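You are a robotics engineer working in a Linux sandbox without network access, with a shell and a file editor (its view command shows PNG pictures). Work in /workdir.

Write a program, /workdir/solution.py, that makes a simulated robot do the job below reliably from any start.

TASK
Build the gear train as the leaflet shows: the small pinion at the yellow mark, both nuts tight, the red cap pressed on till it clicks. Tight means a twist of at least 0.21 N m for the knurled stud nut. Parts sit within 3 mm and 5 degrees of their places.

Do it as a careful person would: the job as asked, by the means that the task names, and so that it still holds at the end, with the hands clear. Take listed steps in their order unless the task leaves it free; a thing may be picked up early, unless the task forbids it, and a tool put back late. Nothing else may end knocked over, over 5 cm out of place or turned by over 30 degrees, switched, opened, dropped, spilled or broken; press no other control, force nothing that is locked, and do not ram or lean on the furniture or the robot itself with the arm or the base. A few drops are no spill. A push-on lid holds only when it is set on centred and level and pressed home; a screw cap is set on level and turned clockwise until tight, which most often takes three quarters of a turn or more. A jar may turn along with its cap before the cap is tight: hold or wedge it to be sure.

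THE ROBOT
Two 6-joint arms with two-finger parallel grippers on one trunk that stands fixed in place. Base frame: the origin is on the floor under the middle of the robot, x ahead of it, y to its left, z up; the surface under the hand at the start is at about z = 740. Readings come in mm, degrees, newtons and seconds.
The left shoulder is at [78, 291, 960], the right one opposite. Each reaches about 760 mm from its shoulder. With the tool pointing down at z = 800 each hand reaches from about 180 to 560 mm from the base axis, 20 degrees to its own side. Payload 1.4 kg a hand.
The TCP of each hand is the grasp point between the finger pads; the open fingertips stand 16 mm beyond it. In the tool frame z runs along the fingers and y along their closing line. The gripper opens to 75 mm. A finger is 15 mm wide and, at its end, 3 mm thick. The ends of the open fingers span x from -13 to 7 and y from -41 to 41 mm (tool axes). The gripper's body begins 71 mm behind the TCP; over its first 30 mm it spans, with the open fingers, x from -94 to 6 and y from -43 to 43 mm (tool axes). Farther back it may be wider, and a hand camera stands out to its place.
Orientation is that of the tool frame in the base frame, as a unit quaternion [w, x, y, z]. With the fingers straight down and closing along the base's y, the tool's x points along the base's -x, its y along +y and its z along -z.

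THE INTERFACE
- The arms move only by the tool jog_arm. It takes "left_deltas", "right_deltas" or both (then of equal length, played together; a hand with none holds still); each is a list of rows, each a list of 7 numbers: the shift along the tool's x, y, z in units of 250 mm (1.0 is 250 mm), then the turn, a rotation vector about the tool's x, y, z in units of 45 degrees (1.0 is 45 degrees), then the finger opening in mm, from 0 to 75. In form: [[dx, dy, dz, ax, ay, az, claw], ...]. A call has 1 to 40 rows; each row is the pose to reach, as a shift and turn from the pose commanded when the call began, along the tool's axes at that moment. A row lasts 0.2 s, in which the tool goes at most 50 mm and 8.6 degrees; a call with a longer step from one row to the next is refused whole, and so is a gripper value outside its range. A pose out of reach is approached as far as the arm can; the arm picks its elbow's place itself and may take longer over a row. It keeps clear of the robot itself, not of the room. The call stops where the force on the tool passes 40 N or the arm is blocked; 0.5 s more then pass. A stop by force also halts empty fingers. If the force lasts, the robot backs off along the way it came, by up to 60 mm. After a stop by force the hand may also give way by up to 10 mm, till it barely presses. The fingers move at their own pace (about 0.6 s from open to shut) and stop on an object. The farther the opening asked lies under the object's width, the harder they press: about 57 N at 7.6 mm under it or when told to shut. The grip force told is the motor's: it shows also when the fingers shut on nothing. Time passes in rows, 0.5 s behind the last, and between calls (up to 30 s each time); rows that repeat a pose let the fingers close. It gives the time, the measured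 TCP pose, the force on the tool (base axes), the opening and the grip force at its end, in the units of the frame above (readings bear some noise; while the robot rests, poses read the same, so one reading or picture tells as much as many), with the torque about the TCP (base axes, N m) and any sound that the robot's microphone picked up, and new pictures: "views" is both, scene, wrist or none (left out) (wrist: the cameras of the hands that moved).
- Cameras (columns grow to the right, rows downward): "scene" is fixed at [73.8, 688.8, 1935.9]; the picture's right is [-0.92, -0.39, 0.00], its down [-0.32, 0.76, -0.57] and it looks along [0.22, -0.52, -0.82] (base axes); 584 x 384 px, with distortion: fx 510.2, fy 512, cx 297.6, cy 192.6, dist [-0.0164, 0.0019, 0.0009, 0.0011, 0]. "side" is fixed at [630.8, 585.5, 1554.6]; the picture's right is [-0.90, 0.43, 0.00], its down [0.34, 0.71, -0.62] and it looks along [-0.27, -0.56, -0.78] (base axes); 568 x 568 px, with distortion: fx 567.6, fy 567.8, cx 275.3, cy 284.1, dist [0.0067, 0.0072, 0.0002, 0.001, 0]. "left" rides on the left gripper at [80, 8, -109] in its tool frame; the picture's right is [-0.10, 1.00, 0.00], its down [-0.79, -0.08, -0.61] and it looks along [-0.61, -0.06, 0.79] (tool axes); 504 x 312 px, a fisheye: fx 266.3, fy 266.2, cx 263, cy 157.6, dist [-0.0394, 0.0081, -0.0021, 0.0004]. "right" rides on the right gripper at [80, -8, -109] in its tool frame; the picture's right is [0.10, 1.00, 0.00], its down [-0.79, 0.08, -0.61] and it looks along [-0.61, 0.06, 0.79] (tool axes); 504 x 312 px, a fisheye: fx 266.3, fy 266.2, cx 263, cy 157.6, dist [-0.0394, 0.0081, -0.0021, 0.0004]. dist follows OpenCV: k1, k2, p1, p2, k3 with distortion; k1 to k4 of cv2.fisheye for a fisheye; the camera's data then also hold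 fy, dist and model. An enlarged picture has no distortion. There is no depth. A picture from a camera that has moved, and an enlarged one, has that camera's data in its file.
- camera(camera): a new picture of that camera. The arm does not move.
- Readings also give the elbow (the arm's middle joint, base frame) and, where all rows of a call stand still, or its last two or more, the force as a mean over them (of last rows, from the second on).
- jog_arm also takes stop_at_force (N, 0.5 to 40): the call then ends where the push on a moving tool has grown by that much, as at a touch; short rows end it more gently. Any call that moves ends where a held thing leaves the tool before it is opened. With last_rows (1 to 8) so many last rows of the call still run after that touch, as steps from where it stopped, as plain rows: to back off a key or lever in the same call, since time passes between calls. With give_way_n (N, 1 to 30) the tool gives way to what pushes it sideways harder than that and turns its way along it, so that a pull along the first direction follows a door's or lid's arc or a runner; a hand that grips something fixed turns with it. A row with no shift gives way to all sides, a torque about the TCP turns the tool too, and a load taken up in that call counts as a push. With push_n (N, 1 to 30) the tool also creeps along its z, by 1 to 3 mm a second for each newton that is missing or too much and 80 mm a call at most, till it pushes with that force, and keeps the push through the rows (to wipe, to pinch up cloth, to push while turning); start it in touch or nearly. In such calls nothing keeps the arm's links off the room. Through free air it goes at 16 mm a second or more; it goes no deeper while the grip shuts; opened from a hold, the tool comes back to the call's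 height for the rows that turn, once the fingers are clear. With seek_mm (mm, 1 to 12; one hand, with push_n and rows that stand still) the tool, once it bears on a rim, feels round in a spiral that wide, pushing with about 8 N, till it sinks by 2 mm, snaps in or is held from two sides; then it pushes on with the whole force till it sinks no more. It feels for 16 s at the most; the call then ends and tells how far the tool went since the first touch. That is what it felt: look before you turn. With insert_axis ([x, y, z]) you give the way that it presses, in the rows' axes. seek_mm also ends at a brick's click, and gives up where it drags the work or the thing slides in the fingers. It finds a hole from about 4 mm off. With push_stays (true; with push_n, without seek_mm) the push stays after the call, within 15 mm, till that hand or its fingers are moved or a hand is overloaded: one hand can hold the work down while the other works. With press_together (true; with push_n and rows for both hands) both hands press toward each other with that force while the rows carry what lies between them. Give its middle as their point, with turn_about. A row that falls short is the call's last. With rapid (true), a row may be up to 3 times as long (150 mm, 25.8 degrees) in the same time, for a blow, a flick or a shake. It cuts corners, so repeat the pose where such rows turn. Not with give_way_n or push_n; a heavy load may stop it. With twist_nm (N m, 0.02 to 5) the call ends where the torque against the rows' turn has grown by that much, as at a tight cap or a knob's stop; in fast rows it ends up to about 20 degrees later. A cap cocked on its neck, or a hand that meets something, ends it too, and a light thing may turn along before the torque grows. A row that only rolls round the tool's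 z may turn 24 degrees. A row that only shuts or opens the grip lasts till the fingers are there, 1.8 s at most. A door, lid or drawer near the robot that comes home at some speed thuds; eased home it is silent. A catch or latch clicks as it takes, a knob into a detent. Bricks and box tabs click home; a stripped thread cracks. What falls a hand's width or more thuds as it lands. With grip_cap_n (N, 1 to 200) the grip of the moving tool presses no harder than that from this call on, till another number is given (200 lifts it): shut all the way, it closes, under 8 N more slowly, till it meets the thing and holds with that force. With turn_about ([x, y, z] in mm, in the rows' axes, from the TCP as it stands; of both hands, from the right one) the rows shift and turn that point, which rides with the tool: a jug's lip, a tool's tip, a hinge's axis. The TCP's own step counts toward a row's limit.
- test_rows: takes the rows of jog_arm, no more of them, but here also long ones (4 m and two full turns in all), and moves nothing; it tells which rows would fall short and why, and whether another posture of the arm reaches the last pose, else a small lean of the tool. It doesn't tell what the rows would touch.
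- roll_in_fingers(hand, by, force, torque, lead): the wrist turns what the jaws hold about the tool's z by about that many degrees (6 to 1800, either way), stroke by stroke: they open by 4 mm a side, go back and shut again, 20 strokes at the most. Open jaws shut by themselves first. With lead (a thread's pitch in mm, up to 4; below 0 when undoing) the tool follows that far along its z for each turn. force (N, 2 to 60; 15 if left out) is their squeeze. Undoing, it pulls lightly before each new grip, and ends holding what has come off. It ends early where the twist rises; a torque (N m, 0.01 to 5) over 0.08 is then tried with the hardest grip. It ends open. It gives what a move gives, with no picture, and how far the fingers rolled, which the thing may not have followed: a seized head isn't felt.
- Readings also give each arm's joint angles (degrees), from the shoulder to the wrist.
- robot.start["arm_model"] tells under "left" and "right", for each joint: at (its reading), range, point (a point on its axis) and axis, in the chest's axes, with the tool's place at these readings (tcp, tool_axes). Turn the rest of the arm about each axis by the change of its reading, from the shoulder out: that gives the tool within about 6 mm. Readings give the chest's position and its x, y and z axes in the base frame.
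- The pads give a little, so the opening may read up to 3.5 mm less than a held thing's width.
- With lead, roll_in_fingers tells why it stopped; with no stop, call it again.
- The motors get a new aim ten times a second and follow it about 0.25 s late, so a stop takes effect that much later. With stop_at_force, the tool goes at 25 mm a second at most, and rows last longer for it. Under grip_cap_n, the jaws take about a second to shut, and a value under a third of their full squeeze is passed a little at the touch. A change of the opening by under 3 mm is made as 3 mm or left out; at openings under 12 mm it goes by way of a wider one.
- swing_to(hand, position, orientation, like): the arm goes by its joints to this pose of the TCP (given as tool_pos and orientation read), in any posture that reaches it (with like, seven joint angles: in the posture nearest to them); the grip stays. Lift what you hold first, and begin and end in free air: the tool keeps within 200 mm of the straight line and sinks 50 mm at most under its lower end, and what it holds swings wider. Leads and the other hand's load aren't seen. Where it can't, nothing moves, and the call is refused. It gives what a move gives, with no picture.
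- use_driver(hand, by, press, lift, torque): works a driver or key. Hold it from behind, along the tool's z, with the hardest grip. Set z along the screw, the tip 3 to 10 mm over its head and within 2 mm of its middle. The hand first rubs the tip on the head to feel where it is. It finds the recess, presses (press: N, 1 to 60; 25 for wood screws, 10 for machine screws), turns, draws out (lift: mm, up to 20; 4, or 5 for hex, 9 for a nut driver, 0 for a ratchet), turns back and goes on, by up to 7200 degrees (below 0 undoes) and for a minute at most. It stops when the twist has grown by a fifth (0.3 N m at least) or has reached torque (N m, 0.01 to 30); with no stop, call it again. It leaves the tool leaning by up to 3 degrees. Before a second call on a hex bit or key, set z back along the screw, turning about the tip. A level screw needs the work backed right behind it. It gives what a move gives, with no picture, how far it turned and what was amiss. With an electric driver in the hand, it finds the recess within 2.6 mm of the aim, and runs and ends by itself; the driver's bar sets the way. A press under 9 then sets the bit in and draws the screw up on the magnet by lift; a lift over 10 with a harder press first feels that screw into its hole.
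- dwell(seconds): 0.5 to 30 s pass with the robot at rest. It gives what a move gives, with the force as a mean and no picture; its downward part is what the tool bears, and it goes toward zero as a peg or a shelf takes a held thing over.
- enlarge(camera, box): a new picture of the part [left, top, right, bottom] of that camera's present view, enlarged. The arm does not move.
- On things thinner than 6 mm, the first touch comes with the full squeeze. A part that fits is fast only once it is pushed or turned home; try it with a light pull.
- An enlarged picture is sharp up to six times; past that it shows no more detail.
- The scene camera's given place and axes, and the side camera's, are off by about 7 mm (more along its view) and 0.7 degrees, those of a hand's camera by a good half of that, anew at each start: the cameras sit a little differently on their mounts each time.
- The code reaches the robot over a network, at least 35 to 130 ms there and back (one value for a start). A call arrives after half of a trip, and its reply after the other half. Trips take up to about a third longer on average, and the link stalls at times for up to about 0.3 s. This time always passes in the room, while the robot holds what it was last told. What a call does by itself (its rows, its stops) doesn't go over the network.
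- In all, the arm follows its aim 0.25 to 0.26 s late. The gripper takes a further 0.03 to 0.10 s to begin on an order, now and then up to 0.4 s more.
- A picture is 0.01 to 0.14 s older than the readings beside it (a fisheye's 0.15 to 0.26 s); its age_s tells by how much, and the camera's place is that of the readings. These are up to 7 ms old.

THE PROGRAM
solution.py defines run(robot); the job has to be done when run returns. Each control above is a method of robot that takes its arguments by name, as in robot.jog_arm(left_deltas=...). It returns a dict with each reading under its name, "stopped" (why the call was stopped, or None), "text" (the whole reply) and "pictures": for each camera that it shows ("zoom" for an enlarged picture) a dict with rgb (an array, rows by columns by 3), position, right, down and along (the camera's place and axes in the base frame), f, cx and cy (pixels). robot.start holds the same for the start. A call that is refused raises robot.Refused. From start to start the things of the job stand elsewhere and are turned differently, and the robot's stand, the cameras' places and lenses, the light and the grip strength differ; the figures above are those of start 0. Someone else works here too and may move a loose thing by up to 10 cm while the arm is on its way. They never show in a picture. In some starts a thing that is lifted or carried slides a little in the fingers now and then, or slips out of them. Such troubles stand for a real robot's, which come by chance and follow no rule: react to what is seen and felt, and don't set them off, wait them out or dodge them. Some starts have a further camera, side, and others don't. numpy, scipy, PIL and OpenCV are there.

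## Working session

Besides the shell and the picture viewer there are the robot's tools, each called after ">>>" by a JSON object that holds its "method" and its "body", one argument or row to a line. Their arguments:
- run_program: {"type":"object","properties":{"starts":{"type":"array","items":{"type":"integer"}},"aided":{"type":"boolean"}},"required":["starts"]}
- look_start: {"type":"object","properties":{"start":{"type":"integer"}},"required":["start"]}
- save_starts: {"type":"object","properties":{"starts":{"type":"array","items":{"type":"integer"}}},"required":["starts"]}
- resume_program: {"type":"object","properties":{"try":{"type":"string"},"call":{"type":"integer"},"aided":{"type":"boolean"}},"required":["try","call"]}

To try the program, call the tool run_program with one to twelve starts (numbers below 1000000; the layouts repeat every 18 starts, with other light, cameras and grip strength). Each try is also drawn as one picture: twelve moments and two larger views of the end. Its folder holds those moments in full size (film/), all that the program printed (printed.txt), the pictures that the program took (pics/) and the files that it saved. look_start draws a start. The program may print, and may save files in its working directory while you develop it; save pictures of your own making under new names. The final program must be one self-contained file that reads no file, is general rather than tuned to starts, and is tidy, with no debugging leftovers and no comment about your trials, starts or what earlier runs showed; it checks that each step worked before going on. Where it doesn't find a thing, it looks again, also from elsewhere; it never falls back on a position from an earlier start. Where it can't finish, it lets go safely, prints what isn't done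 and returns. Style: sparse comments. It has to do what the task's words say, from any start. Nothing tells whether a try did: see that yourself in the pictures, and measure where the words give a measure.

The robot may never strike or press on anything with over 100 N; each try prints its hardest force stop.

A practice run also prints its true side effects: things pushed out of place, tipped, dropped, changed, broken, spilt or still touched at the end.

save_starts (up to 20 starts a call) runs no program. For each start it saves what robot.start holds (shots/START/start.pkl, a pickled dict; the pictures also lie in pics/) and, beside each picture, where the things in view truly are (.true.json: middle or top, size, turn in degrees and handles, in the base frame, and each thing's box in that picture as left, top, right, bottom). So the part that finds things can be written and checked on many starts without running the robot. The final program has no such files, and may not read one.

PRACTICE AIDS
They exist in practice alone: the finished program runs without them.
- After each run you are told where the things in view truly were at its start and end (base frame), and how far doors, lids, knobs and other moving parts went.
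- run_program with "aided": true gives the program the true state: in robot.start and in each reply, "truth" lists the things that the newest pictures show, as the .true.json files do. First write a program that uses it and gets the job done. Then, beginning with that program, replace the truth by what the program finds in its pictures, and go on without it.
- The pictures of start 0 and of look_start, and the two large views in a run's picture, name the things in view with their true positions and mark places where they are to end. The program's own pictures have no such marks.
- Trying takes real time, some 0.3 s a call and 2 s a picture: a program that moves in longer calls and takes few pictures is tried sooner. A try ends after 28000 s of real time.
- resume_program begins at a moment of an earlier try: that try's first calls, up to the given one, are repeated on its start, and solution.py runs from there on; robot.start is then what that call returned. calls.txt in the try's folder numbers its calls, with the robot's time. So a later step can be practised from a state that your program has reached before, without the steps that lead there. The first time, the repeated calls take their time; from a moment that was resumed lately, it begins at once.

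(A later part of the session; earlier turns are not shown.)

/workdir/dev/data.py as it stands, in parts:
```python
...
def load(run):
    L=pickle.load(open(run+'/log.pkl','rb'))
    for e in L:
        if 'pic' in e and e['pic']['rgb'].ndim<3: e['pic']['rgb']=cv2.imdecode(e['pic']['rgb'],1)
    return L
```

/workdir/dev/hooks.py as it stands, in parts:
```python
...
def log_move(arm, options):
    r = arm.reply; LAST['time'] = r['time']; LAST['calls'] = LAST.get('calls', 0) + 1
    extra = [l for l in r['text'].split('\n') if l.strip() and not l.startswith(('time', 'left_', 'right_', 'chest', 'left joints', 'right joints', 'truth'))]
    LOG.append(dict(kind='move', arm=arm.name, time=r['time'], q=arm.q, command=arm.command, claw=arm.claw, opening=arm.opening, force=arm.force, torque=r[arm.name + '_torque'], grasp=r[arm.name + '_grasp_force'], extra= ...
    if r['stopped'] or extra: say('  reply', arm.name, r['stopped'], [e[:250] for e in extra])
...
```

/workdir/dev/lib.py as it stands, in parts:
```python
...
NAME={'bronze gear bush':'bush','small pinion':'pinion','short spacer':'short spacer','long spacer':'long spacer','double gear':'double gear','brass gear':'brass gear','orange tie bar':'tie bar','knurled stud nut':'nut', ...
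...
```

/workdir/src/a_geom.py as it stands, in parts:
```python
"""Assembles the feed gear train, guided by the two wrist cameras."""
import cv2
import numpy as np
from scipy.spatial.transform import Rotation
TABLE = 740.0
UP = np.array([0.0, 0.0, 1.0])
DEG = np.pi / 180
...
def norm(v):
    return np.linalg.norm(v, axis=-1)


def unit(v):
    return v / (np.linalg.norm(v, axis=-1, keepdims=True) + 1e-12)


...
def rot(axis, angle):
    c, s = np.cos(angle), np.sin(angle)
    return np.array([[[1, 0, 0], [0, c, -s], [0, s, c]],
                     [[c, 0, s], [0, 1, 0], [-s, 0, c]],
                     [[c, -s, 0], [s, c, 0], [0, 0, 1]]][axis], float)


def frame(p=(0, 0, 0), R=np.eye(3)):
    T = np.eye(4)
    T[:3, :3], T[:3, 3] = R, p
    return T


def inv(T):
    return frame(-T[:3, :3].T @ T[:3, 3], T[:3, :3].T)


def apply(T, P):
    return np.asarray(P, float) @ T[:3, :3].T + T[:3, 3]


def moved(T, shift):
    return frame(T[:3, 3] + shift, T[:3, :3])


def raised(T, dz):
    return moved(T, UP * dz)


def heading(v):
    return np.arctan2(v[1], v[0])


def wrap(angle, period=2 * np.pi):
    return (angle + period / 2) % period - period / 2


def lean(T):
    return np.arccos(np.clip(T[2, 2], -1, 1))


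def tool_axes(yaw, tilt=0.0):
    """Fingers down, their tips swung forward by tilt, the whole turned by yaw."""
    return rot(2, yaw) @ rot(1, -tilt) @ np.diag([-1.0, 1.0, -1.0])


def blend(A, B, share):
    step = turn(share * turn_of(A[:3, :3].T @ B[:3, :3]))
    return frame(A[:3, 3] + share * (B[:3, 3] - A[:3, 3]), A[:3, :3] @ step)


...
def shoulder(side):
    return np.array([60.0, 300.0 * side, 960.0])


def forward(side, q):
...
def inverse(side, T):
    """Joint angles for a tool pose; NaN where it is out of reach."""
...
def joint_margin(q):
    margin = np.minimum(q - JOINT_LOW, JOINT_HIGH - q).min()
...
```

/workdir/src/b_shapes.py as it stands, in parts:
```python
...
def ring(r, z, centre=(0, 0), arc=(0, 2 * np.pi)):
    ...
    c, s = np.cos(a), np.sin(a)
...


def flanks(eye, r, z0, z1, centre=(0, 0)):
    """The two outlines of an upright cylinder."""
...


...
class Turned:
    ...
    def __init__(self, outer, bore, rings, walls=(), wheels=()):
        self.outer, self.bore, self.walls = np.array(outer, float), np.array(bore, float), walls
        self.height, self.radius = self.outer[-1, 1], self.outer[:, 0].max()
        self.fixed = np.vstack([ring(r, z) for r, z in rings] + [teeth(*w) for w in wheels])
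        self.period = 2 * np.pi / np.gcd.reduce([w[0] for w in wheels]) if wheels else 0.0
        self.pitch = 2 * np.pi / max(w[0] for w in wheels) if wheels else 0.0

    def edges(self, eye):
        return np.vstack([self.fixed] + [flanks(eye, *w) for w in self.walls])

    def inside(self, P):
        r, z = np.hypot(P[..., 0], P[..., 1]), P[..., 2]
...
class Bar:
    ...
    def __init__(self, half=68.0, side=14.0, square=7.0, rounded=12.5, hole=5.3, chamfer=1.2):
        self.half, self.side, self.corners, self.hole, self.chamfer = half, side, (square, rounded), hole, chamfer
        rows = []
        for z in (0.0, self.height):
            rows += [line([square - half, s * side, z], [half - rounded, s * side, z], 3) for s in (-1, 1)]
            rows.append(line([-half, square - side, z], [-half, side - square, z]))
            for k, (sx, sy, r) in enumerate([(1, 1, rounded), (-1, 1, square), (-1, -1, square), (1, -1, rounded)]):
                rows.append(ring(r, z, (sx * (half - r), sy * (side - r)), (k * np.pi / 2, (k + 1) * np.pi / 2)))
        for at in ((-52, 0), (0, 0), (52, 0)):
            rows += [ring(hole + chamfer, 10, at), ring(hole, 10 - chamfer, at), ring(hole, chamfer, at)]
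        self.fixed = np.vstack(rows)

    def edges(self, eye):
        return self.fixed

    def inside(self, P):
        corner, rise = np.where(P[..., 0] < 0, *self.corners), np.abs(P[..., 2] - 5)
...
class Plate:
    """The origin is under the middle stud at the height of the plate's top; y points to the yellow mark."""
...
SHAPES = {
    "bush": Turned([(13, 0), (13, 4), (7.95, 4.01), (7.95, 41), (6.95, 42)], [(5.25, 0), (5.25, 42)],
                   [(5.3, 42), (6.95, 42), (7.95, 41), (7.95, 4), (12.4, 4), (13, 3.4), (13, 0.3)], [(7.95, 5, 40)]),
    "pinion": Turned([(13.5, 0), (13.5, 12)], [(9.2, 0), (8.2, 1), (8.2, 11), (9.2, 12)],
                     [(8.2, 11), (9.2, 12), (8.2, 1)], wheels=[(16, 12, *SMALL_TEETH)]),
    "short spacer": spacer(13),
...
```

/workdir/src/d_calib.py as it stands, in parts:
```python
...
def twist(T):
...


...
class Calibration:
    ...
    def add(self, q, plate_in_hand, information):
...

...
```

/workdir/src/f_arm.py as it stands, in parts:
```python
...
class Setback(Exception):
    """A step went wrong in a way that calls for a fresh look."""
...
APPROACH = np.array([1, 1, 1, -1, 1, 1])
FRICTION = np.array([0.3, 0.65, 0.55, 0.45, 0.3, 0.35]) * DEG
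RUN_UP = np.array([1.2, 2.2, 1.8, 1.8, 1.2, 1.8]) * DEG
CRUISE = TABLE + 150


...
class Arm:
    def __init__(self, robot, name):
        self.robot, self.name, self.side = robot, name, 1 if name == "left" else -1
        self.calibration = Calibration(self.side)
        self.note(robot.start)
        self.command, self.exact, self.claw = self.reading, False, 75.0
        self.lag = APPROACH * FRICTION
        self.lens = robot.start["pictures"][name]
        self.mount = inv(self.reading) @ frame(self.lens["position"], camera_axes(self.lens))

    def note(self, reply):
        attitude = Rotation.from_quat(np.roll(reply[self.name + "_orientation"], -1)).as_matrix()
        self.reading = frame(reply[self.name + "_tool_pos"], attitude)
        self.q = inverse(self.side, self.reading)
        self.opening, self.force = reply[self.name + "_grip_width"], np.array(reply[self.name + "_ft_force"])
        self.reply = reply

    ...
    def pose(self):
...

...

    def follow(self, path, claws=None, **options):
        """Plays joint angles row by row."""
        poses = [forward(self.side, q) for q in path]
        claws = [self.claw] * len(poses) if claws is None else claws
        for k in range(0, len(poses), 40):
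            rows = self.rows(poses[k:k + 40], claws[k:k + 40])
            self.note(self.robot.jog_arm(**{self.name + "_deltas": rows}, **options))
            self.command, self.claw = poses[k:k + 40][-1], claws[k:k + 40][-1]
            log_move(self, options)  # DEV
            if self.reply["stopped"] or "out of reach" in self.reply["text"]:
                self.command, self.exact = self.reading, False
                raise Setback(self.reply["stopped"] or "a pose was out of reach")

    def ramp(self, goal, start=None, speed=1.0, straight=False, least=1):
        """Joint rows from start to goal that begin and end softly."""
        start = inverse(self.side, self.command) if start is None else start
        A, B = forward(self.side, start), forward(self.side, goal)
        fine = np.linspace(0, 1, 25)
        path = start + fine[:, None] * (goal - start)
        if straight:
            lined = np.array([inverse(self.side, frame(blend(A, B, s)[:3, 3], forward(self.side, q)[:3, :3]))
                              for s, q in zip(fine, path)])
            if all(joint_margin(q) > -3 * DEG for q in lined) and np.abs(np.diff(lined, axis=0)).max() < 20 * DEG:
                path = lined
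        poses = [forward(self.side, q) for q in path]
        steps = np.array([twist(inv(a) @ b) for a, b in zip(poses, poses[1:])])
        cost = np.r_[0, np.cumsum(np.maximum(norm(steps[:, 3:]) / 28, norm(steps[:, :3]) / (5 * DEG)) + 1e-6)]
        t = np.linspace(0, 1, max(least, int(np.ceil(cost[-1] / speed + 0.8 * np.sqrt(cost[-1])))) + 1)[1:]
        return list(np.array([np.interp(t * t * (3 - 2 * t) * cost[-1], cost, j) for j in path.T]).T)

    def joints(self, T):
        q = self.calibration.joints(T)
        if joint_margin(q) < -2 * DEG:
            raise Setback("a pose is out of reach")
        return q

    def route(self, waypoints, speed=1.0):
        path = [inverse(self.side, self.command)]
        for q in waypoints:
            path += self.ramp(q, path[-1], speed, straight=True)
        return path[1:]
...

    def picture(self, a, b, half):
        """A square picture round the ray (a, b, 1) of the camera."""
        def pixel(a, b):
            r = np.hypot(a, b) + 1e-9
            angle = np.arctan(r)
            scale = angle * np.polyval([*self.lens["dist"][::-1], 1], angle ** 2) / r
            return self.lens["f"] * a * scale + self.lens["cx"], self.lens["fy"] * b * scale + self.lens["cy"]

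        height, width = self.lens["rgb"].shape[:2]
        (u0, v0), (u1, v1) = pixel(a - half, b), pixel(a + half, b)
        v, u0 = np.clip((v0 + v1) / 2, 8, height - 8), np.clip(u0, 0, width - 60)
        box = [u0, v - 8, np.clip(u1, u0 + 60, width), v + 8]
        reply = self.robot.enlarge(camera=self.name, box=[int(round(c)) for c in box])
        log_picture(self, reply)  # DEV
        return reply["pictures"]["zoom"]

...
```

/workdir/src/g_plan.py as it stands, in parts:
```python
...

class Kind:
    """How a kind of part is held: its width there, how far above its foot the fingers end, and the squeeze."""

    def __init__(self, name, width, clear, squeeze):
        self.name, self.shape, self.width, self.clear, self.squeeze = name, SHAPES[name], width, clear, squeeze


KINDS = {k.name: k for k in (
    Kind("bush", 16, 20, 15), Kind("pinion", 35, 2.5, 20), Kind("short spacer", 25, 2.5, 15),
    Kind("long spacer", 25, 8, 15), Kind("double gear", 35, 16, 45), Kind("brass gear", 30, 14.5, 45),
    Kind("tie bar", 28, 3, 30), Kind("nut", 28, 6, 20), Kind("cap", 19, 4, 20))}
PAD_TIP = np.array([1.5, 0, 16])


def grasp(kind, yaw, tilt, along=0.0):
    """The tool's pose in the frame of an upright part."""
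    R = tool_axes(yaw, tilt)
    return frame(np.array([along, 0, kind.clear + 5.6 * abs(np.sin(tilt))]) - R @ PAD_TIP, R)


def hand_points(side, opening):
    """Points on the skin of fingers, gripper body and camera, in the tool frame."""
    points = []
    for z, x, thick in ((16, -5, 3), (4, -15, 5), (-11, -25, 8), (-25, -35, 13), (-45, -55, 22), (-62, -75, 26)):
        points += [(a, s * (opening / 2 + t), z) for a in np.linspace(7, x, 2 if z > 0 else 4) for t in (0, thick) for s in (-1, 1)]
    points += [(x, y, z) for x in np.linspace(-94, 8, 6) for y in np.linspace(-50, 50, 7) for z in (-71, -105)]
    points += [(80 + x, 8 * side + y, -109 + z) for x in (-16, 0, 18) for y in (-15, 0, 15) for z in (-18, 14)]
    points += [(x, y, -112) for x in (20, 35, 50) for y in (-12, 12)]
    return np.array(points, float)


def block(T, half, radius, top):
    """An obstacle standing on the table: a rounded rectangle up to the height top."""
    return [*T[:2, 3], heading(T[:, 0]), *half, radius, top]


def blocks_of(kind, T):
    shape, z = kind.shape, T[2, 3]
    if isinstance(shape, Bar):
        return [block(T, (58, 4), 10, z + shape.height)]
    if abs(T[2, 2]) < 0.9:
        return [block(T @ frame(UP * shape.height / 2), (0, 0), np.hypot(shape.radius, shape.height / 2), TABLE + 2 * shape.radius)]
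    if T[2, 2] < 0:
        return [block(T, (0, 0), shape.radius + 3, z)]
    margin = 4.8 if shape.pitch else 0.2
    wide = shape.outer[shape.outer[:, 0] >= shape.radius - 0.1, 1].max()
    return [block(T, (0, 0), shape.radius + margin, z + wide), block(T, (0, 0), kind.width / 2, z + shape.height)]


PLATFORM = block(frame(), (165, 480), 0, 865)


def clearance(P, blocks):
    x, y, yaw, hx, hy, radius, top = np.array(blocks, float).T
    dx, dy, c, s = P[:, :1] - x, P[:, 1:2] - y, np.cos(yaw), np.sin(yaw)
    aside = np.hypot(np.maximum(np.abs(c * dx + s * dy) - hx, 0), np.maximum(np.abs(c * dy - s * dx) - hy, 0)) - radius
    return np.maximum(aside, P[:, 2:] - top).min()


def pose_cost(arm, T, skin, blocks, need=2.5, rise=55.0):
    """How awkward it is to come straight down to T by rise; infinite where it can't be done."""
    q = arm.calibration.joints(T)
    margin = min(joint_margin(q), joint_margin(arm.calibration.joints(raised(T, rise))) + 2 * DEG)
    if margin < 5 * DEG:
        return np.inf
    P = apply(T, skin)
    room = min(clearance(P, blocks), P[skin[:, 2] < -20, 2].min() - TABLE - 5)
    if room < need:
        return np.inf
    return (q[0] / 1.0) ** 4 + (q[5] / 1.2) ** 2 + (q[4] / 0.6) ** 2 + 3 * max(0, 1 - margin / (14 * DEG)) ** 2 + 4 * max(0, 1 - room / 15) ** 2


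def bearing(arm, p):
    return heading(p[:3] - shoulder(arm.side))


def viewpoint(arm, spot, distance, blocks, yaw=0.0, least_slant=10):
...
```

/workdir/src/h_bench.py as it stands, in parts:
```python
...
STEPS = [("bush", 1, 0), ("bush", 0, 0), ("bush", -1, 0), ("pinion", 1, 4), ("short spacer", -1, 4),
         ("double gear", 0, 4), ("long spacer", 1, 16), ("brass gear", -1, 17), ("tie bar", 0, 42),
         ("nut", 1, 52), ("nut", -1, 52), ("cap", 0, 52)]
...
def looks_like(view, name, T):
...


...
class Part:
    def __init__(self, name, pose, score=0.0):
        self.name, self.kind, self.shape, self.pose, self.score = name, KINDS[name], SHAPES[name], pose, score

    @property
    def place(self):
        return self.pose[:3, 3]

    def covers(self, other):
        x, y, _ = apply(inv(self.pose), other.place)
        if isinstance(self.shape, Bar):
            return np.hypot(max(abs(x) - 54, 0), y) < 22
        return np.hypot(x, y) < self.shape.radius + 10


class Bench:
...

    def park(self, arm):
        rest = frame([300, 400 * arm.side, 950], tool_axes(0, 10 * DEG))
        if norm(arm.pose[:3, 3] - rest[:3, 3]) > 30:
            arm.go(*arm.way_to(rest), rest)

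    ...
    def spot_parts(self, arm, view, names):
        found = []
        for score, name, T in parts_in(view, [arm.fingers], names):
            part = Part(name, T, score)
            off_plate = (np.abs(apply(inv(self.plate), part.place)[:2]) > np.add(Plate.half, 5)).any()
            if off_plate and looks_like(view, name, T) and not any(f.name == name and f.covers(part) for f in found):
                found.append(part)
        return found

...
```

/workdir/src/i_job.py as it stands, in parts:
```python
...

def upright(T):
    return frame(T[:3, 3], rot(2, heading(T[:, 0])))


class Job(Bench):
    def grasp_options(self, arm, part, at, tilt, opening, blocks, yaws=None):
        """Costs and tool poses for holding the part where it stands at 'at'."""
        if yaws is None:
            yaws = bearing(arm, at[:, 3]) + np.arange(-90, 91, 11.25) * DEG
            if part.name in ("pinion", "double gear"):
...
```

```bash
cd /workdir && cp -r src src_v1 && python - <<'E'
import re
s=open('src/f_arm.py').read()
s=s.replace('''FRICTION = np.array([0.3, 0.65, 0.55, 0.45, 0.3, 0.35]) * DEG
''','''FRICTION = np.array([0.23, 0.65, 0.25, 0.2, 0.35, 0.3]) * DEG
''')
s=s.replace('''CRUISE = TABLE + 150
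''','''STIFFNESS = np.array([80, 80, 80, 10, 10, 10])
CRUISE = TABLE + 150
''')
s=s.replace('''        self.lag = APPROACH * FRICTION
''','''        self.lag, self.load = APPROACH * FRICTION, 0.0
''')
s=s.replace('''        self.opening, self.force = reply[self.name + "_grip_width"], np.array(reply[self.name + "_ft_force"])
''','''        self.opening, self.torque = reply[self.name + "_grip_width"], reply[self.name + "_torque"][2]
        self.force = np.array(reply[self.name + "_ft_force"])
''')
a=s.index('    def follow(');b=s.index('    def picture(')
s=s[:a]+'''    def follow(self, path, claws=None, **options):
        """Plays joint angles row by row."""
        poses = [forward(self.side, q) for q in path]
        claws = [self.claw] * len(poses) if claws is None else claws
        for k in range(0, len(poses), 40):
            rows = self.rows(poses[k:k + 40], claws[k:k + 40])
            try:
                self.note(self.robot.jog_arm(**{self.name + "_deltas": rows}, **options))
            except self.robot.Refused as refusal:
                raise Setback(str(refusal))
            self.command, self.claw = poses[k:k + 40][-1], claws[k:k + 40][-1]
            log_move(self, options)  # DEV
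            short = re.findall(r"short by ([\\d.]+) mm and ([\\d.]+) deg", self.reply["text"])
            self.exact &= not short
            if self.reply["stopped"] or any(float(v) > 4 for v in sum(short, ())):
                self.command, self.exact = self.reading, False
                raise Setback(self.reply["stopped"] or "a pose was out of reach")

    def pace(self, path, speed=1.0):
        """Rows along a joint path that begin and end softly."""
        poses = [forward(self.side, q) for q in path]
        steps = np.array([twist(inv(a) @ b) for a, b in zip(poses, poses[1:])])
        cost = np.r_[0, np.cumsum(np.maximum(norm(steps[:, 3:]) / 28, norm(steps[:, :3]) / (5 * DEG)) + 1e-6)]
        t = np.linspace(0, 1, int(np.ceil(cost[-1] / speed + 0.8 * np.sqrt(cost[-1]))) + 1)[1:]
        return list(np.array([np.interp(t * t * (3 - 2 * t) * cost[-1], cost, j) for j in np.array(path).T]).T)

    def ramp(self, start, goal, speed):
        """Rows from one set of joint angles to another, along a straight line where the arm can."""
        A, B = forward(self.side, start), forward(self.side, goal)
        fine = np.linspace(0, 1, 25)
        path = start + fine[:, None] * (goal - start)
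        lined = np.array([inverse(self.side, frame(blend(A, B, s)[:3, 3], forward(self.side, q)[:3, :3]))
                          for s, q in zip(fine, path)])
        straight = all(joint_margin(q) > -3 * DEG for q in lined) and np.abs(np.diff(lined, axis=0)).max() < 20 * DEG
        return self.pace(lined if straight else path, speed)

    def route(self, waypoints, speed=1.0):
        path = [inverse(self.side, self.command)]
        for q in waypoints:
            path += self.ramp(path[-1], q, speed)
        return path[1:]

    def reaches(self, T, margin=0.0):
        return joint_margin(self.calibration.joints(T)) > margin

    def aim(self, T, push=(0, 0, 0)):
        """The joint angles to command so that the hand bears its load at the true pose T and exerts a force there."""
        if not self.reaches(T, -2 * DEG):
            raise Setback("a pose is out of reach")
        q = self.calibration.joints(T)
        levers = [(forward(self.side, q + e) - forward(self.side, q))[:3, 3] for e in np.eye(6) * 1e-3]
        return q + self.lag + np.array(levers) @ (push + UP * self.load) / STIFFNESS

    def go(self, *poses, speed=1.0):
        self.follow(self.route([self.aim(T) for T in poses], speed))

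    def overhead(self, T):
        """The way up from T to cruising height, drawn in toward the shoulder where the reach runs out."""
        if T[2, 3] > CRUISE - 5:
            return []
        line = [raised(T, h) for h in np.arange(CRUISE - T[2, 3], 0, -10)]
        inward = unit((shoulder(self.side) - T[:3, 3]) * [1, 1, 0])
        drawn_in = [] if self.reaches(line[0], 2 * DEG) else [moved(line[0], inward * d) for d in range(10, 80, 10)]
        return [V for poses in (line, drawn_in) for V in [V for V in poses if self.reaches(V, 2 * DEG)][:1]]

    def way_to(self, T):
        here = self.pose
        return [] if norm((T - here)[:2, 3]) < 20 else self.overhead(here) + self.overhead(raised(T, 20))[::-1]

    def settle(self, T, gain=0.5):
        """Comes to rest at T from a little above, and learns how far the joints trail their command there."""
        goal = self.aim(T)
        path = self.route([self.aim(V) for V in self.way_to(T)] + [goal - APPROACH * RUN_UP])
        self.follow(path + [goal - APPROACH * RUN_UP * s for s in (1, 0.8, 0.6, 0.42, 0.27, 0.15, 0.06, 0, 0)])
        self.lag = self.lag + gain * np.clip(self.calibration.joints(T) - self.q, -DEG, DEG)

    def step(self, poses, pushes=None, claws=None, **options):
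        """Goes through true poses, one in each row."""
        pushes = np.zeros((len(poses), 3)) if pushes is None else pushes
        self.follow([self.aim(T, push) for T, push in zip(poses, pushes)], claws, **options)

    def grip(self, claw, force=None):
        options = {"grip_cap_n": force} if force else {}
        self.follow([inverse(self.side, self.command)] * 3, [claw] * 3, **options)

    def resync(self):
        """After a stop the commanded pose is only roughly known; this pins it down again, in free air."""
        if not self.exact:
            x, y, z, w = Rotation.from_matrix(self.command[:3, :3]).as_quat()
            try:
                self.note(self.robot.swing_to(hand=self.name, position=self.command[:3, 3].tolist(),
                                              orientation=[w, x, y, z], like=list(self.reply[self.name + "_joint angles"])))
                self.exact = not self.reply["stopped"]
                log_move(self, "resync")  # DEV
            except self.robot.Refused:
                pass

'''+s[b:]
open('src/f_arm.py','w').write(s)
s=open('src/a_geom.py').read()
s=s.replace('import cv2\n','import re\n\nimport cv2\n')
open('src/a_geom.py','w').write(s)
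E
grep -n "joints(\|lower(" src/*.py | grep -v "def " | cut -c1-170
```

```text
src/f_arm.py:95:        return joint_margin(self.calibration.joints(T)) > margin
src/f_arm.py:101:        q = self.calibration.joints(T)
src/f_arm.py:126:        self.lag = self.lag + gain * np.clip(self.calibration.joints(T) - self.q, -DEG, DEG)
src/g_plan.py:66:    q = arm.calibration.joints(T)
src/g_plan.py:67:    margin = min(joint_margin(q), joint_margin(arm.calibration.joints(raised(T, rise))) + 2 * DEG)
src/i_job.py:72:        arm.lower([raised(T, rise * s) for s in (0.9, 0.72, 0.5, 0.3, 0.15, 0.05, 0, 0)])
src/i_job.py:146:            arm.lower([tool(h) for h in np.linspace(last, aim, 2 + int((last - aim) / 4))[1:]] + [tool(aim)])
src/i_job.py:156:                arm.lower([tool(aim - 3, r * np.array([np.cos(a), np.sin(a)]), s * (1.4 if part.shape.pitch else 0.5))
src/i_job.py:161:        arm.lower([arm.pose] * 2)
src/i_job.py:164:        arm.follow([arm.joints(raised(here, h)) - arm.lag * (APPROACH * [0, 1, 1, 1, 0, 0] != 0) + arm.lag * [1, 0, 0, 0, 1, 1] for h in (3, 8, 16, 28, 4
```

```bash
cd /workdir && python - <<'E'
s=open('src/b_shapes.py').read()
s=s.replace('''        self.pitch = 2 * np.pi / max(w[0] for w in wheels) if wheels else 0.0

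    def edges(self, eye):
        return np.vstack([self.fixed] + [flanks(eye, *w) for w in self.walls])
''','''        self.pitch = 2 * np.pi / max(w[0] for w in wheels) if wheels else 0.0
        self.skin = np.vstack([ring(r + 3.5 * any(r == w[2] for w in wheels), z)[::2, :3] for r, z in outer])

    def edges(self, eye):
        return np.vstack([self.fixed] + [flanks(eye, *w) for w in self.walls])
''')
s=s.replace('''        self.fixed = np.vstack(rows)

    def edges(self, eye):
        return self.fixed
''','''        self.fixed = np.vstack(rows)
        self.skin = self.fixed[::2, :3]

    def edges(self, eye):
        return self.fixed
''')
open('src/b_shapes.py','w').write(s)

s=open('src/g_plan.py').read()
a=s.index('class Kind');b=s.index('def hand_points')
s=s[:a]+'''class Kind:
    """How a kind of part is held: its width there, how far above its foot the fingers end, and its weight."""

    def __init__(self, name, width, clear, weight):
        self.name, self.shape, self.width, self.clear, self.weight = name, SHAPES[name], width, clear, weight

    def gap(self, extra):
        return min(self.width + extra, 75.0)


KINDS = {k.name: k for k in (
    Kind("bush", 16, 20, 0.5), Kind("pinion", 35, 2.5, 0.5), Kind("short spacer", 25, 2.5, 0.3),
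    Kind("long spacer", 25, 8, 0.5), Kind("double gear", 35, 16, 3.9), Kind("brass gear", 30, 14.5, 3.8),
    Kind("tie bar", 28, 3, 2.7), Kind("nut", 28, 6, 0.6), Kind("cap", 19, 4, 0.1))}
PAD_TIP = np.array([1.5, 0, 16])
Plan = namedtuple("Plan", "cost arm pick place", defaults=[np.inf, None, None, None])


def cheapest(plans):
    return min(plans, key=lambda plan: plan.cost, default=Plan())


def grasp(kind, yaw, tilt, along=0.0):
    """The tool's pose in the frame of a part; a tilt of over 50 degrees is for a part that has fallen over."""
    R = tool_axes(yaw, tilt)
    height = kind.clear + 5.6 * abs(np.sin(tilt)) if abs(tilt) < 100 * DEG else kind.shape.height - 7
    return frame(np.array([along, 0, height]) - R @ (PAD_TIP - UP * 4 * (abs(tilt) > 51 * DEG)), R)


def resting(shape, R, spot):
    """The pose in which a part, turned by R, has its middle over the spot and its lowest point on that level."""
    return frame(np.r_[spot[:2] - R[:2, 2] * shape.height / 2, spot[2] - (shape.skin @ R[2]).min()], R)


def backed(T, distance):
    """T drawn back upward, within the plane of the finger pads."""
    return moved(T, unit(UP - T[2, 1] * T[:3, 1]) * distance)


'''+s[b:]
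a=s.index('def blocks_of');b=s.index('def bearing')
s=s[:a]+'''def blocks_of(kind, T):
    shape, z = kind.shape, T[2, 3]
    top = apply(T, shape.skin)[:, 2].max()
    if isinstance(shape, Bar):
        return [block(T @ frame(UP * 5), (58, 4), 10, top)]
    if lean(T) > 10 * DEG:
        return [block(T @ frame(UP * shape.height / 2), (0, 0), np.hypot(shape.radius + 2, shape.height / 2), top)]
    margin = 4.8 if shape.pitch else 0.2
    wide = shape.outer[shape.outer[:, 0] >= shape.radius - 0.1, 1].max()
    return [block(T, (0, 0), shape.radius + margin, z + wide), block(T, (0, 0), kind.width / 2, top)]


PLATFORM = block(frame(), (165, 480), 0, 865)


def gaps(P, blocks):
    """How far each point lies beside, and how far above, each block."""
    x, y, yaw, hx, hy, radius, top = np.array(blocks, float).T
    dx, dy, c, s = P[:, :1] - x, P[:, 1:2] - y, np.cos(yaw), np.sin(yaw)
    aside = np.hypot(np.maximum(np.abs(c * dx + s * dy) - hx, 0), np.maximum(np.abs(c * dy - s * dx) - hy, 0)) - radius
    return aside, P[:, 2:] - top


def clearance(P, blocks):
    return np.maximum(*gaps(P, blocks)).min()


def headroom(P, blocks, near):
    """How far the points are above the table and all blocks near them."""
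    aside, above = gaps(P, blocks)
    return min(above[aside < near].min(initial=np.inf), P[:, 2].min() - TABLE)


def pose_cost(arm, T, skin, blocks, need=2.5, rise=55.0):
    """How awkward it is to come straight down to T by rise; infinite where it can't be done."""
    q = arm.calibration.joints(T)
    if joint_margin(q) < 5 * DEG:
        return np.inf
    margin = min(joint_margin(q), joint_margin(arm.calibration.joints(backed(T, rise))) + 2 * DEG)
    P = apply(T, skin)
    room = min(clearance(P, blocks), P[skin[:, 2] < -20, 2].min() - TABLE - 5)
    if margin < 5 * DEG or room < need:
        return np.inf
    return (q[0] ** 4 + (q[5] / 1.2) ** 2 + (q[4] / 0.6) ** 2
            + 3 * max(0, 1 - margin / (14 * DEG)) ** 2 + 4 * max(0, 1 - room / 15) ** 2)


'''+s[b:]
open('src/g_plan.py','w').write(s)
s=open('src/a_geom.py').read()
s=s.replace('import re\n','import re\nfrom collections import namedtuple\n')
s=s.replace('''def tool_axes(''','''def upright(T):
    return frame(T[:3, 3], rot(2, heading(T[:, 0])))


def spun(T, angle):
    return T @ frame(R=rot(2, angle))


def tool_axes(''')
open('src/a_geom.py','w').write(s)
E
cat > src/i_planner.py <<'E'


# ---------------------------------------------------------------- choosing how to take and place parts

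STROKE = 40 * DEG


class Planner(Bench):
    def rise(self, part, T):
        """How far the hand has to rise from holding a part at the pose T till that is clear of the studs."""
        over_plate = self.over_plate(T[:3, 3], part.shape.radius)
        return max(Plate.level + 86 - T[2, 3], 30) if over_plate else 55

    def holds(self, part, tilts):
        """For each arm and tilt, and each place on the bar, the easiest way to take the part; cheapest first."""
        blocks, X, plans = self.blocks(part), part.pose, []
        if 50 * DEG < lean(X) < 150 * DEG:
            yaws = heading(X[2]) + np.array([0, np.pi])
        else:
            yaws = np.arange(11.25, 361, 22.5 if part.name in ("pinion", "double gear") else 11.25) * DEG
        for arm, tilt in product(self.arms, tilts):
            skin = hand_points(arm.side, part.kind.gap(22))
            groups = product(([0], [np.pi]), (0, -26, 26)) if part.name == "tie bar" else [(yaws, 0)]
            for group, along in groups:
                extra = np.sqrt(1 + ((tilt - 15) / 8) ** 2) * 1.5 * (part.upright) + abs(along) / 8
                plans.append(cheapest(Plan(pose_cost(arm, T, skin, blocks, rise=self.rise(part, X)) + extra, arm, T)
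                                      for T in (X @ grasp(part.kind, yaw, tilt * DEG, along) for yaw in group)))
        return sorted((p for p in plans if p.cost < np.inf), key=lambda p: p.cost)

    def placing(self, part, hold, goals, spins=(0,)):
        """The hold's plan, completed with the easiest of the goal poses."""
        blocks, skin, held = self.blocks(part), hand_points(hold.arm.side, part.kind.gap(12)), inv(hold.pick) @ part.pose

        def cost(goal):
            return np.mean([pose_cost(hold.arm, spun(goal, a) @ inv(held), skin, blocks, rise=self.rise(part, goal))
                            for a in spins])

        return cheapest(hold._replace(cost=hold.cost + 1.5 * cost(goal), place=goal @ inv(held)) for goal in goals)

    def plan(self, part, seat):
        """The easiest way to carry a part straight to its seat on the plate."""
        best, goal = Plan(), self.plate @ seat
        for hold in self.holds(part, range(0, 50, 5)) if lean(part.pose) < 50 * DEG else ():
            if hold.cost < best.cost:
                goals = [goal] if part.name == "tie bar" else [spun(goal, a) for a in np.arange(0, 360, 11.25) * DEG]
                best = cheapest([best, self.placing(part, hold, goals, (-STROKE, STROKE) if part.name == "nut" else (0,))])
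        return best

    def free_spots(self, part):
        """Places on the bare table, those near the part and within easy reach first."""
        blocks, size = self.blocks(part), max(part.shape.radius, part.shape.height / 2)
        places = [np.array([x, y, TABLE]) for x in np.arange(240, min(self.plate[0, 3] + 130, 540) - size, 30)
                  for y in range(-450, 451, 30)]
        places = [p for p in places if clearance(p[None] - UP * 100, blocks) > size + 24]
        return sorted(places, key=lambda p: norm(p - part.place)
                      + 2 * abs(min(norm((p - shoulder(s))[:2]) for s in (-1, 1)) - 370))

    def setting_down(self, part, hold, spot, leans):
        """Plans to set the part down at a spot, leaning by one of the angles about the closing line."""
        held = inv(hold.pick) @ part.pose
        tilt = np.arctan2(held[0, 2], -held[2, 2])
        yaws = bearing(hold.arm, spot) + np.arange(-90, 91, 15 if part.name == "tie bar" else 45) * DEG
        tilts = [wrap(tilt - np.sign(tilt) * a * DEG) for a in leans]
        goals = [resting(part.shape, tool_axes(yaw, t) @ held[:3, :3], spot) for yaw in yaws for t in tilts if abs(t) < 55 * DEG]
        return [self.placing(part, hold, [goal]) for goal in goals]

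    def staging(self, part, seat):
        """A plan to put an upright part down where it can be taken as its seat requires."""
        holds, origin, plans = self.holds(part, range(-20, 55, 5)), part.pose, []
        holds = [h for arm in self.arms for h in [h for h in holds if h.arm is arm][:4]]
        for spot in self.free_spots(part)[:60:3]:
            options = [p for hold in holds for p in self.setting_down(part, hold, spot, [0]) if p.cost < np.inf]
            for option in sorted(options, key=lambda p: p.cost)[:12 if part.name == "tie bar" else 1]:
                part.pose = option.place @ inv(option.pick) @ origin
                plans.append(option._replace(cost=option.cost + 2 * self.plan(part, seat).cost))
                part.pose = origin
            if sum(p.cost < np.inf for p in plans) >= 5:
                break
        return cheapest(plans)
E
python - <<'E'
s=open('/workdir/src/a_geom.py').read()
s=s.replace('from collections import namedtuple\n','from collections import namedtuple\nfrom itertools import product\n')
open('/workdir/src/a_geom.py','w').write(s)
s=open('/workdir/src/h_bench.py').read()
s=s.replace('''    def covers(self, other):''','''    @property
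    def upright(self):
        return lean(self.pose) < 8 * DEG

    def covers(self, other):''')
s=s.replace('''    def park(self, arm):''','''    def over_plate(self, p, margin):
        return (np.abs(apply(inv(self.plate), p)[:2]) < np.add(Plate.half, margin)).all()

    def park(self, arm):''')
s=s.replace('''            off_plate = (np.abs(apply(inv(self.plate), part.place)[:2]) > np.add(Plate.half, 5)).any()
            if off_plate and looks_like(view, name, T) and not any(f.name == name and f.covers(part) for f in found):
''','''            known = any(f.name == name and f.covers(part) for f in found)
            if not known and not self.over_plate(part.place, 5) and looks_like(view, name, T):
''')
open('/workdir/src/h_bench.py','w').write(s)
E
mv src/i_job.py src_v1/i_job_old.txt
cat > dev/t24.py <<'E'
from lib import *
import json
def bench(k):
    class R: start=pickle.load(open(f'/workdir/shots/{k}/start.pkl','rb'))
    b=Planner(R);seen={}
    for f in glob.glob(f'/workdir/shots/{k}/pics/*.true.json'):
        for t in json.load(open(f))['things']: seen[t['name'],tuple(t['centre'])]=t
    th=list(seen.values());C=[t['centre'] for t in th if 'quad' in t['name']][0];b.plate=frame([*C[:2],Plate.level])
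    b.loose=[Part(NAME[t['name']],frame([*t['centre'][:2],TABLE],rot(2,t['yaw']*DEG))) for t in th if t['name'] in NAME];return b
def tl(T): return np.arctan2(T[2,0],-T[2,2])/DEG*-1
if __name__=='__main__':
  for k in range(int(sys.argv[1]),18,2):
    b=bench(k);out=[];t0=time.time()
    for name,stud,z in STEPS:
        seat=frame([0,52*stud,z],rot(2,-90*DEG));opts=[(b.plan(p,seat),p) for p in b.loose if p.name==name]
        if not opts: out.append('?');b.fitted.append(Part(name,seat));continue
        pl,part=min(opts,key=lambda o:o[0][0]);s=''
        if not np.isfinite(pl[0]):
            st=b.staging(part,seat)
            if np.isfinite(st[0]): s='[%s%.0f]'%(st.arm.name[0],tl(st.pick));part.pose=st.place@inv(st.pick)@part.pose;pl=b.plan(part,seat)
        if name=='tie bar' and pl.arm: s+='(%.0f)'%apply(inv(part.pose)@pl.pick,PAD_TIP)[0]
        out.append(s+('%s%.0f:%.0f'%(pl[1].name[0],tl(pl.pick),pl[0]) if np.isfinite(pl[0]) else 'NONE'))
        b.loose.remove(part);part.pose=seat;b.fitted.append(part)
    print(k,b.plate[:2,3],' '.join(out),'%.0fs'%(time.time()-t0))
E
(python dev/t24.py 0 & python dev/t24.py 1; wait) | sort -n
```

```text
0 [405. -50.] l15:3 r30:5 l30:5 l15:4 l15:5 r15:2 l10:4 r15:2 (0)r15:7 l15:5 r20:5 r15:5 3s
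1 [355.   0.] l15:3 l15:4 l10:4 l15:4 r10:5 r15:2 l15:3 r15:2 (0)r15:8 l15:5 l15:5 r15:5 3s
2 [455.   0.] l15:3 l15:3 r15:3 l15:4 r15:4 r15:2 l20:3 r15:2 (0)r25:10 l15:4 l40:9 r15:5 3s
3 [ 305. -100.] r15:3 l15:4 r-0:6 r15:5 r10:5 r15:3 l15:4 r15:2 (-0)r15:7 r15:5 l15:6 r15:5 3s
4 [405. -50.] l15:3 l15:3 r15:3 l15:4 l15:5 r15:2 l15:3 r15:2 (-0)r15:6 l15:5 l30:7 r15:5 3s
5 [355.   0.] l15:3 l15:4 l15:4 l15:4 l15:5 r15:3 l15:3 r15:3 (0)r15:6 l15:5 l15:5 r15:5 3s
6 [405.   0.] l15:3 r15:3 r15:3 l15:4 l15:4 r15:2 r15:3 r15:2 [r15](0)l-20:8 l15:4 l15:5 r15:5 12s
7 [405. -50.] r15:3 l15:3 l20:4 l15:4 l15:5 r15:2 l15:4 r15:2 (-26)r10:9 l15:5 l20:5 r15:5 3s
8 [355. -50.] l15:3 l40:7 r-0:8 l15:4 r15:5 r15:2 l15:4 r15:2 (-26)r5:10 l15:5 l15:5 r15:5 3s
9 [ 355. -100.] l15:3 l15:4 r-0:7 l15:5 r15:5 r15:3 r15:3 r15:2 (0)r15:6 r15:5 l20:6 r15:5 3s
10 [ 405. -100.] r15:3 r15:3 r15:4 l15:4 l25:6 r15:2 l15:4 r15:2 (-0)r15:7 r15:5 l30:7 r15:5 3s
11 [505. -50.] l20:3 r15:3 l35:6 l20:4 l35:7 r15:2 l20:3 r15:2 NONE l20:5 l40:9 r15:5 2s
12 [455.  50.] l15:2 l15:3 l20:3 l15:4 l20:4 r20:2 l15:3 r15:2 (0)r20:9 l15:4 l20:5 r20:5 2s
13 [355. 100.] l15:2 l15:3 l15:5 l15:4 l15:4 r15:3 l15:3 r15:3 (0)l20:7 l15:4 l15:5 l15:6 3s
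14 [405. 100.] l15:2 l15:3 l20:3 l15:3 l15:4 r20:3 l15:3 r15:2 (0)r20:8 l15:4 l15:4 r25:6 3s
15 [405. -50.] l15:3 r20:3 l20:3 l15:4 r15:4 r15:2 l15:3 r15:2 (-0)r10:8 l15:5 l20:6 r15:5 3s
16 [455. -50.] l15:3 l20:3 r15:3 l15:4 r25:5 r15:2 l20:3 r15:2 [r15](0)l-10:5 l15:5 r25:6 r15:5 10s
17 [405.   0.] l20:3 r20:3 r15:3 l15:4 l15:4 r15:2 l15:3 r15:2 (0)r15:7 l15:4 l20:5 r15:5 3s
```

```bash
cd /workdir && cat > dev/t33.py <<'E'
import sys;sys.path.insert(0,'dev')
from t24 import *
b=bench(11);print([(p.name,p.place[:2],heading(p.pose[:,0])/DEG) for p in b.loose if p.name=='tie bar'])
goal=b.plate@frame([0,0,42],rot(2,-90*DEG));k=KINDS['tie bar']
for arm in b.arms:
  for yaw in (0,np.pi):
    for along in (-40,-26,0,26,40):
      r=[]
      for tilt in range(-40,60,10):
        T=goal@grasp(k,yaw,tilt*DEG,along);r.append('%3.0f/%3.0f'%tuple(joint_margin(arm.calibration.joints(raised(T,h)))/DEG for h in (0,44)))
      print(arm.name,int(yaw),along,' '.join(r))
arm=b.arms[1]
for tilt in (0,15,30,45): print(np.degrees(arm.calibration.joints(goal@grasp(k,np.pi,tilt*DEG,26))),np.degrees(arm.calibration.joints(raised(goal@grasp(k,np.pi,tilt*DEG,26),44))))
E
python dev/t33.py
```

```text
[('tie bar', array([ 624., -189.]), np.float64(-76.0))]
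left 0 -40 -57/-57 -57/-57 -57/-57 -57/-57 -57/-57 -57/-57  12/-57  32/ 24  45/ 39  44/ 44
left 0 -26 -57/-57 -57/-57 -57/-57 -57/-57 -57/-57 -57/-57  -3/-57  28/ 19  42/ 36  45/ 45
left 0 0 -57/-57 -57/-57 -57/-57 -57/-57 -57/-57 -57/-57 -57/-57  18/  3  36/ 30  46/ 44
left 0 26 -57/-57 -57/-57 -57/-57 -57/-57 -57/-57 -57/-57 -57/-57 -57/-57  29/ 21  44/ 39
left 0 40 -57/-57 -57/-57 -57/-57 -57/-57 -57/-57 -57/-57 -57/-57 -57/-57  23/ 15  40/ 36
left 3 -40   3/  3   3/  3   2/  2  -0/ -0  -3/-57 -57/-57 -57/-57 -57/-57 -57/-57 -57/-57
left 3 -26   1/  1   1/  1   0/  0  -1/ -1  -4/-57 -57/-57 -57/-57 -57/-57 -57/-57 -57/-57
left 3 0  -2/ -2  -2/ -2  -2/ -2  -4/ -4 -57/-57 -57/-57 -57/-57 -57/-57 -57/-57 -57/-57
left 3 26  -5/ -5  -5/ -5  -5/ -5 -57/-57 -57/-57 -57/-57 -57/-57 -57/-57 -57/-57 -57/-57
left 3 40  -7/ -7  -6/ -6  -6/ -6 -57/-57 -57/-57 -57/-57 -57/-57 -57/-57 -57/-57 -57/-57
right 0 -40   6/  6   5/  6   4/  4   2/  2  -1/ -1 -57/-57 -57/-57 -57/-57 -57/-57 -57/-57
right 0 -26   8/  8   7/  7   6/  6   4/  4   1/  1  -3/-57 -57/-57 -57/-57 -57/-57 -57/-57
right 0 0  12/ 12  11/ 11   9/  9   6/  6   3/  3  -0/ -4 -57/-57 -57/-57 -57/-57 -57/-57
right 0 26  16/ 16  14/ 14  12/ 12   9/  9   6/  6   2/  2  -3/-57 -57/-57 -57/-57 -57/-57
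right 0 40  18/ 18  16/ 16  14/ 14  11/ 11   8/  8   4/  4  -1/-13 -57/-57 -57/-57 -57/-57
right 3 -40 -57/-57 -57/-57 -57/-57 -57/-57 -57/-57 -57/-57  22/  9  37/ 30  48/ 41  43/ 43
right 3 -26 -57/-57 -57/-57 -57/-57 -57/-57 -57/-57  -1/-57  27/ 17  39/ 30  49/ 41  42/ 42
right 3 0 -57/-57 -57/-57 -57/-57 -57/-57 -57/-57  18/  3  30/ 21  40/ 31  48/ 40  41/ 41
right 3 26 -57/-57 -57/-57 -57/-57 -57/-57   8/-57  22/ 13  32/ 23  40/ 32  47/ 39  40/ 40
right 3 40 -57/-57 -57/-57 -57/-57 -57/-57  13/ -0  24/ 15  33/ 24  40/ 31  46/ 38  40/ 40
[ 31.19  70.13  30.45  79.39  -0.26 -58.81] [ 31.17    nan    nan    nan  -0.26 -58.83]
[ 26.37  55.9   56.55  60.6  -13.5  -62.81] [ 26.36  54.8   48.59  69.67 -13.5  -62.82]
[ 21.15  49.16  70.7   48.12 -27.71 -65.89] [ 21.14  46.73  64.86  56.42 -27.71 -65.91]
[ 15.96  46.42  80.45  37.47 -42.57 -67.94] [ 15.95  42.96  76.03  45.37 -42.58 -67.96]
```

```bash
cd /workdir && python - <<'E'
s=open('src/i_planner.py').read()
a=s.index('    def holds(');b=s.index('    def placing(')
s=s[:a]+'''    def holds(self, part, tilts, askew=(0,)):
        """For each arm and tilt, and each place on the bar, the easiest way to take the part; cheapest first."""
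        blocks, X, plans = self.blocks(part), part.pose, []
        if part.name == "tie bar":
            groups = [(np.radians(askew) + yaw, along) for yaw in (0, np.pi) for along in (0, -26, 26)]
        elif 50 * DEG < lean(X) < 150 * DEG:
            groups = [([heading(X[2]) + yaw], 0) for yaw in (0, np.pi)]
        else:
            groups = [(np.arange(11.25, 361, 22.5 if part.shape.pitch else 11.25) * DEG, 0)]
        for arm, tilt, (yaws, along) in product(self.arms, tilts, groups):
            skin = hand_points(arm.side, part.kind.gap(22 + max(askew) / 2))
            extra = min(abs(tilt - 15) / 6, 7) + abs(along) / 8
            plans.append(cheapest(Plan(pose_cost(arm, T, skin, blocks, rise=self.rise(part, X)) + extra, arm, T)
                                  for T in (X @ grasp(part.kind, yaw, tilt * DEG, along) for yaw in yaws)))
        return sorted((p for p in plans if p.cost < np.inf), key=lambda p: p.cost)

'''+s[b:]
s=s.replace("for hold in self.holds(part, range(0, 50, 5)) if lean","for hold in self.holds(part, range(-20 * (part.name == \"tie bar\"), 50, 5)) if lean")
s=s.replace('''        holds, origin, plans = self.holds(part, range(-20, 55, 5)), part.pose, []
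''','''        origin, plans, tilts = part.pose, [], range(-20, 55, 5)
        holds = self.holds(part, tilts) or self.holds(part, tilts, (-25, 25)) or self.holds(part, tilts, (-45, 45))
''')
open('src/i_planner.py','w').write(s)
E
(python dev/t24.py 0 & python dev/t24.py 1; wait) | sort -n | cut -d' ' -f1,11-
```

```text
0 r15:0 (0)r15:6 l15:3 r20:5 r15:3 2s
1 r15:1 l15:2 r15:1 (0)r15:6 l15:3 l15:4 r15:4 3s
2 r15:0 l20:2 r15:0 (26)r20:9 l15:3 l40:8 r15:3 2s
3 l15:3 r15:1 (-0)r15:5 r15:4 l15:5 r15:4 3s
4 r15:0 (-0)r15:5 l15:3 l30:7 r15:3 3s
5 r15:1 l15:2 r15:1 (0)r15:5 l15:3 l15:4 r15:4 3s
6 r15:0 r15:2 r15:1 [r15](0)l-15:8 l15:3 l15:3 r15:4 17s
7 r15:1 (-26)r15:8 l15:3 l20:5 r15:3 3s
8 r15:1 (-26)r10:9 l15:3 l15:4 r15:4 3s
9 r15:2 r15:1 (0)r15:5 r15:3 l20:5 r15:3 3s
10 l15:2 r15:1 (-0)r15:5 r15:3 l30:7 r15:3 3s
11 r15:1 NONE l20:4 l40:8 r15:3 3s
12 l15:2 r15:1 (26)r15:8 l15:3 l20:4 r20:4 2s
13 r15:1 (-26)l15:6 l15:3 l15:3 l15:4 3s
14 r15:1 (26)r15:6 l15:3 l15:3 r25:6 2s
15 r15:1 (0)r15:7 l15:3 l20:5 r15:3 3s
16 r15:1 [r15](-26)r30:13 l15:3 r25:6 r15:3 8s
17 r15:1 l15:2 r15:1 (0)r15:6 l15:3 l20:4 r15:4 2s
```

```bash
cd /workdir && cat > dev/t33.py <<'E'
import sys;sys.path.insert(0,'dev')
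from t24 import *
b=bench(11);print([(p.name,p.place[:2]) for p in b.loose])
seat=frame([0,0,42],rot(2,-90*DEG))
for name,stud,z in STEPS[:8]:
    p=[p for p in b.loose if p.name==name][0];b.loose.remove(p);p.pose=frame([0,52*stud,z]);b.fitted.append(p)
part=[p for p in b.loose if p.name=='tie bar'][0]
for ask in ((0,),(-25,25),(-45,45)):
    H=b.holds(part,range(-20,55,5),ask);print(ask,len(H),[(h.arm.name,round(h.cost,1),round(tl(h.pick)),np.degrees(h.arm.calibration.joints(h.pick)).round()) for h in H[:3]])
print(b.free_spots(part)[:60:3])
E
python dev/t33.py
```

```text
[('bush', array([402., 371.])), ('bush', array([365.,  64.])), ('bush', array([383., 297.])), ('pinion', array([476., 156.])), ('short spacer', array([489., 331.])), ('long spacer', array([608., 244.])), ('double gear', array([ 391., -122.])), ('brass gear', array([ 459., -400.])), ('tie bar', array([ 624., -189.])), ('nut', array([566., 107.])), ('nut', array([627., 102.])), ('cap', array([ 468., -319.]))]
(0,) 0 []
(-25, 25) 0 []
(-45, 45) 11 [('right', np.float64(4.4), 35, array([  6.,  67.,  54.,  36., -27., -48.])), ('right', np.float64(5.5), 40, array([  4.,  64.,  62.,  28., -31., -47.])), ('right', np.float64(6.7), 45, array([  3.,  62.,  68.,  20., -36., -46.]))]
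[array([360., -90., 740.]), array([360., -60., 740.]), array([330., -60., 740.]), array([ 390., -390.,  740.]), array([330., -90., 740.]), array([360., -30., 740.]), array([330.,  30., 740.]), array([ 330., -120.,  740.]), array([300.,   0., 740.]), array([ 450., -450.,  740.]), array([ 360., -270.,  740.]), array([ 360., -300.,  740.]), array([ 360., -330.,  740.]), array([300., -90., 740.]), array([270., -30., 740.]), array([360., 120., 740.]), array([ 330., -210.,  740.]), array([270.,  30., 740.]), array([450., 180., 740.]), array([450., 210., 740.])]
```

```bash
cd /workdir && python - <<'E'
s=open('src/i_planner.py').read()
s=s.replace("tilt = np.arctan2(held[0, 2], -held[2, 2])","tilt = np.arctan2(-held[0, 2], -held[2, 2])")
s=s.replace("        holds = self.holds(part, tilts) or self.holds(part, tilts, (-25, 25)) or self.holds(part, tilts, (-45, 45))\n","        holds = next(filter(None, (self.holds(part, tilts, {-a, a}) for a in (0, 25, 35, 45, 55))), [])\n")
s=s.replace("np.radians(askew) + yaw","np.radians(list(askew)) + yaw")
open('src/i_planner.py','w').write(s)
E
(python dev/t24.py 0 & python dev/t24.py 1; wait) | sort -n | grep "\["| cut -d' ' -f1,11- | grep "\["
```

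```text
6 r15:0 r15:2 r15:1 [r15](-26)l30:9 l15:3 l15:3 r15:4 6s
11 r15:1 [r40](-0)r15:5 l20:4 l40:8 r15:3 4s
16 r15:1 [r15](26)r-5:13 l15:3 r25:6 r15:3 4s
```

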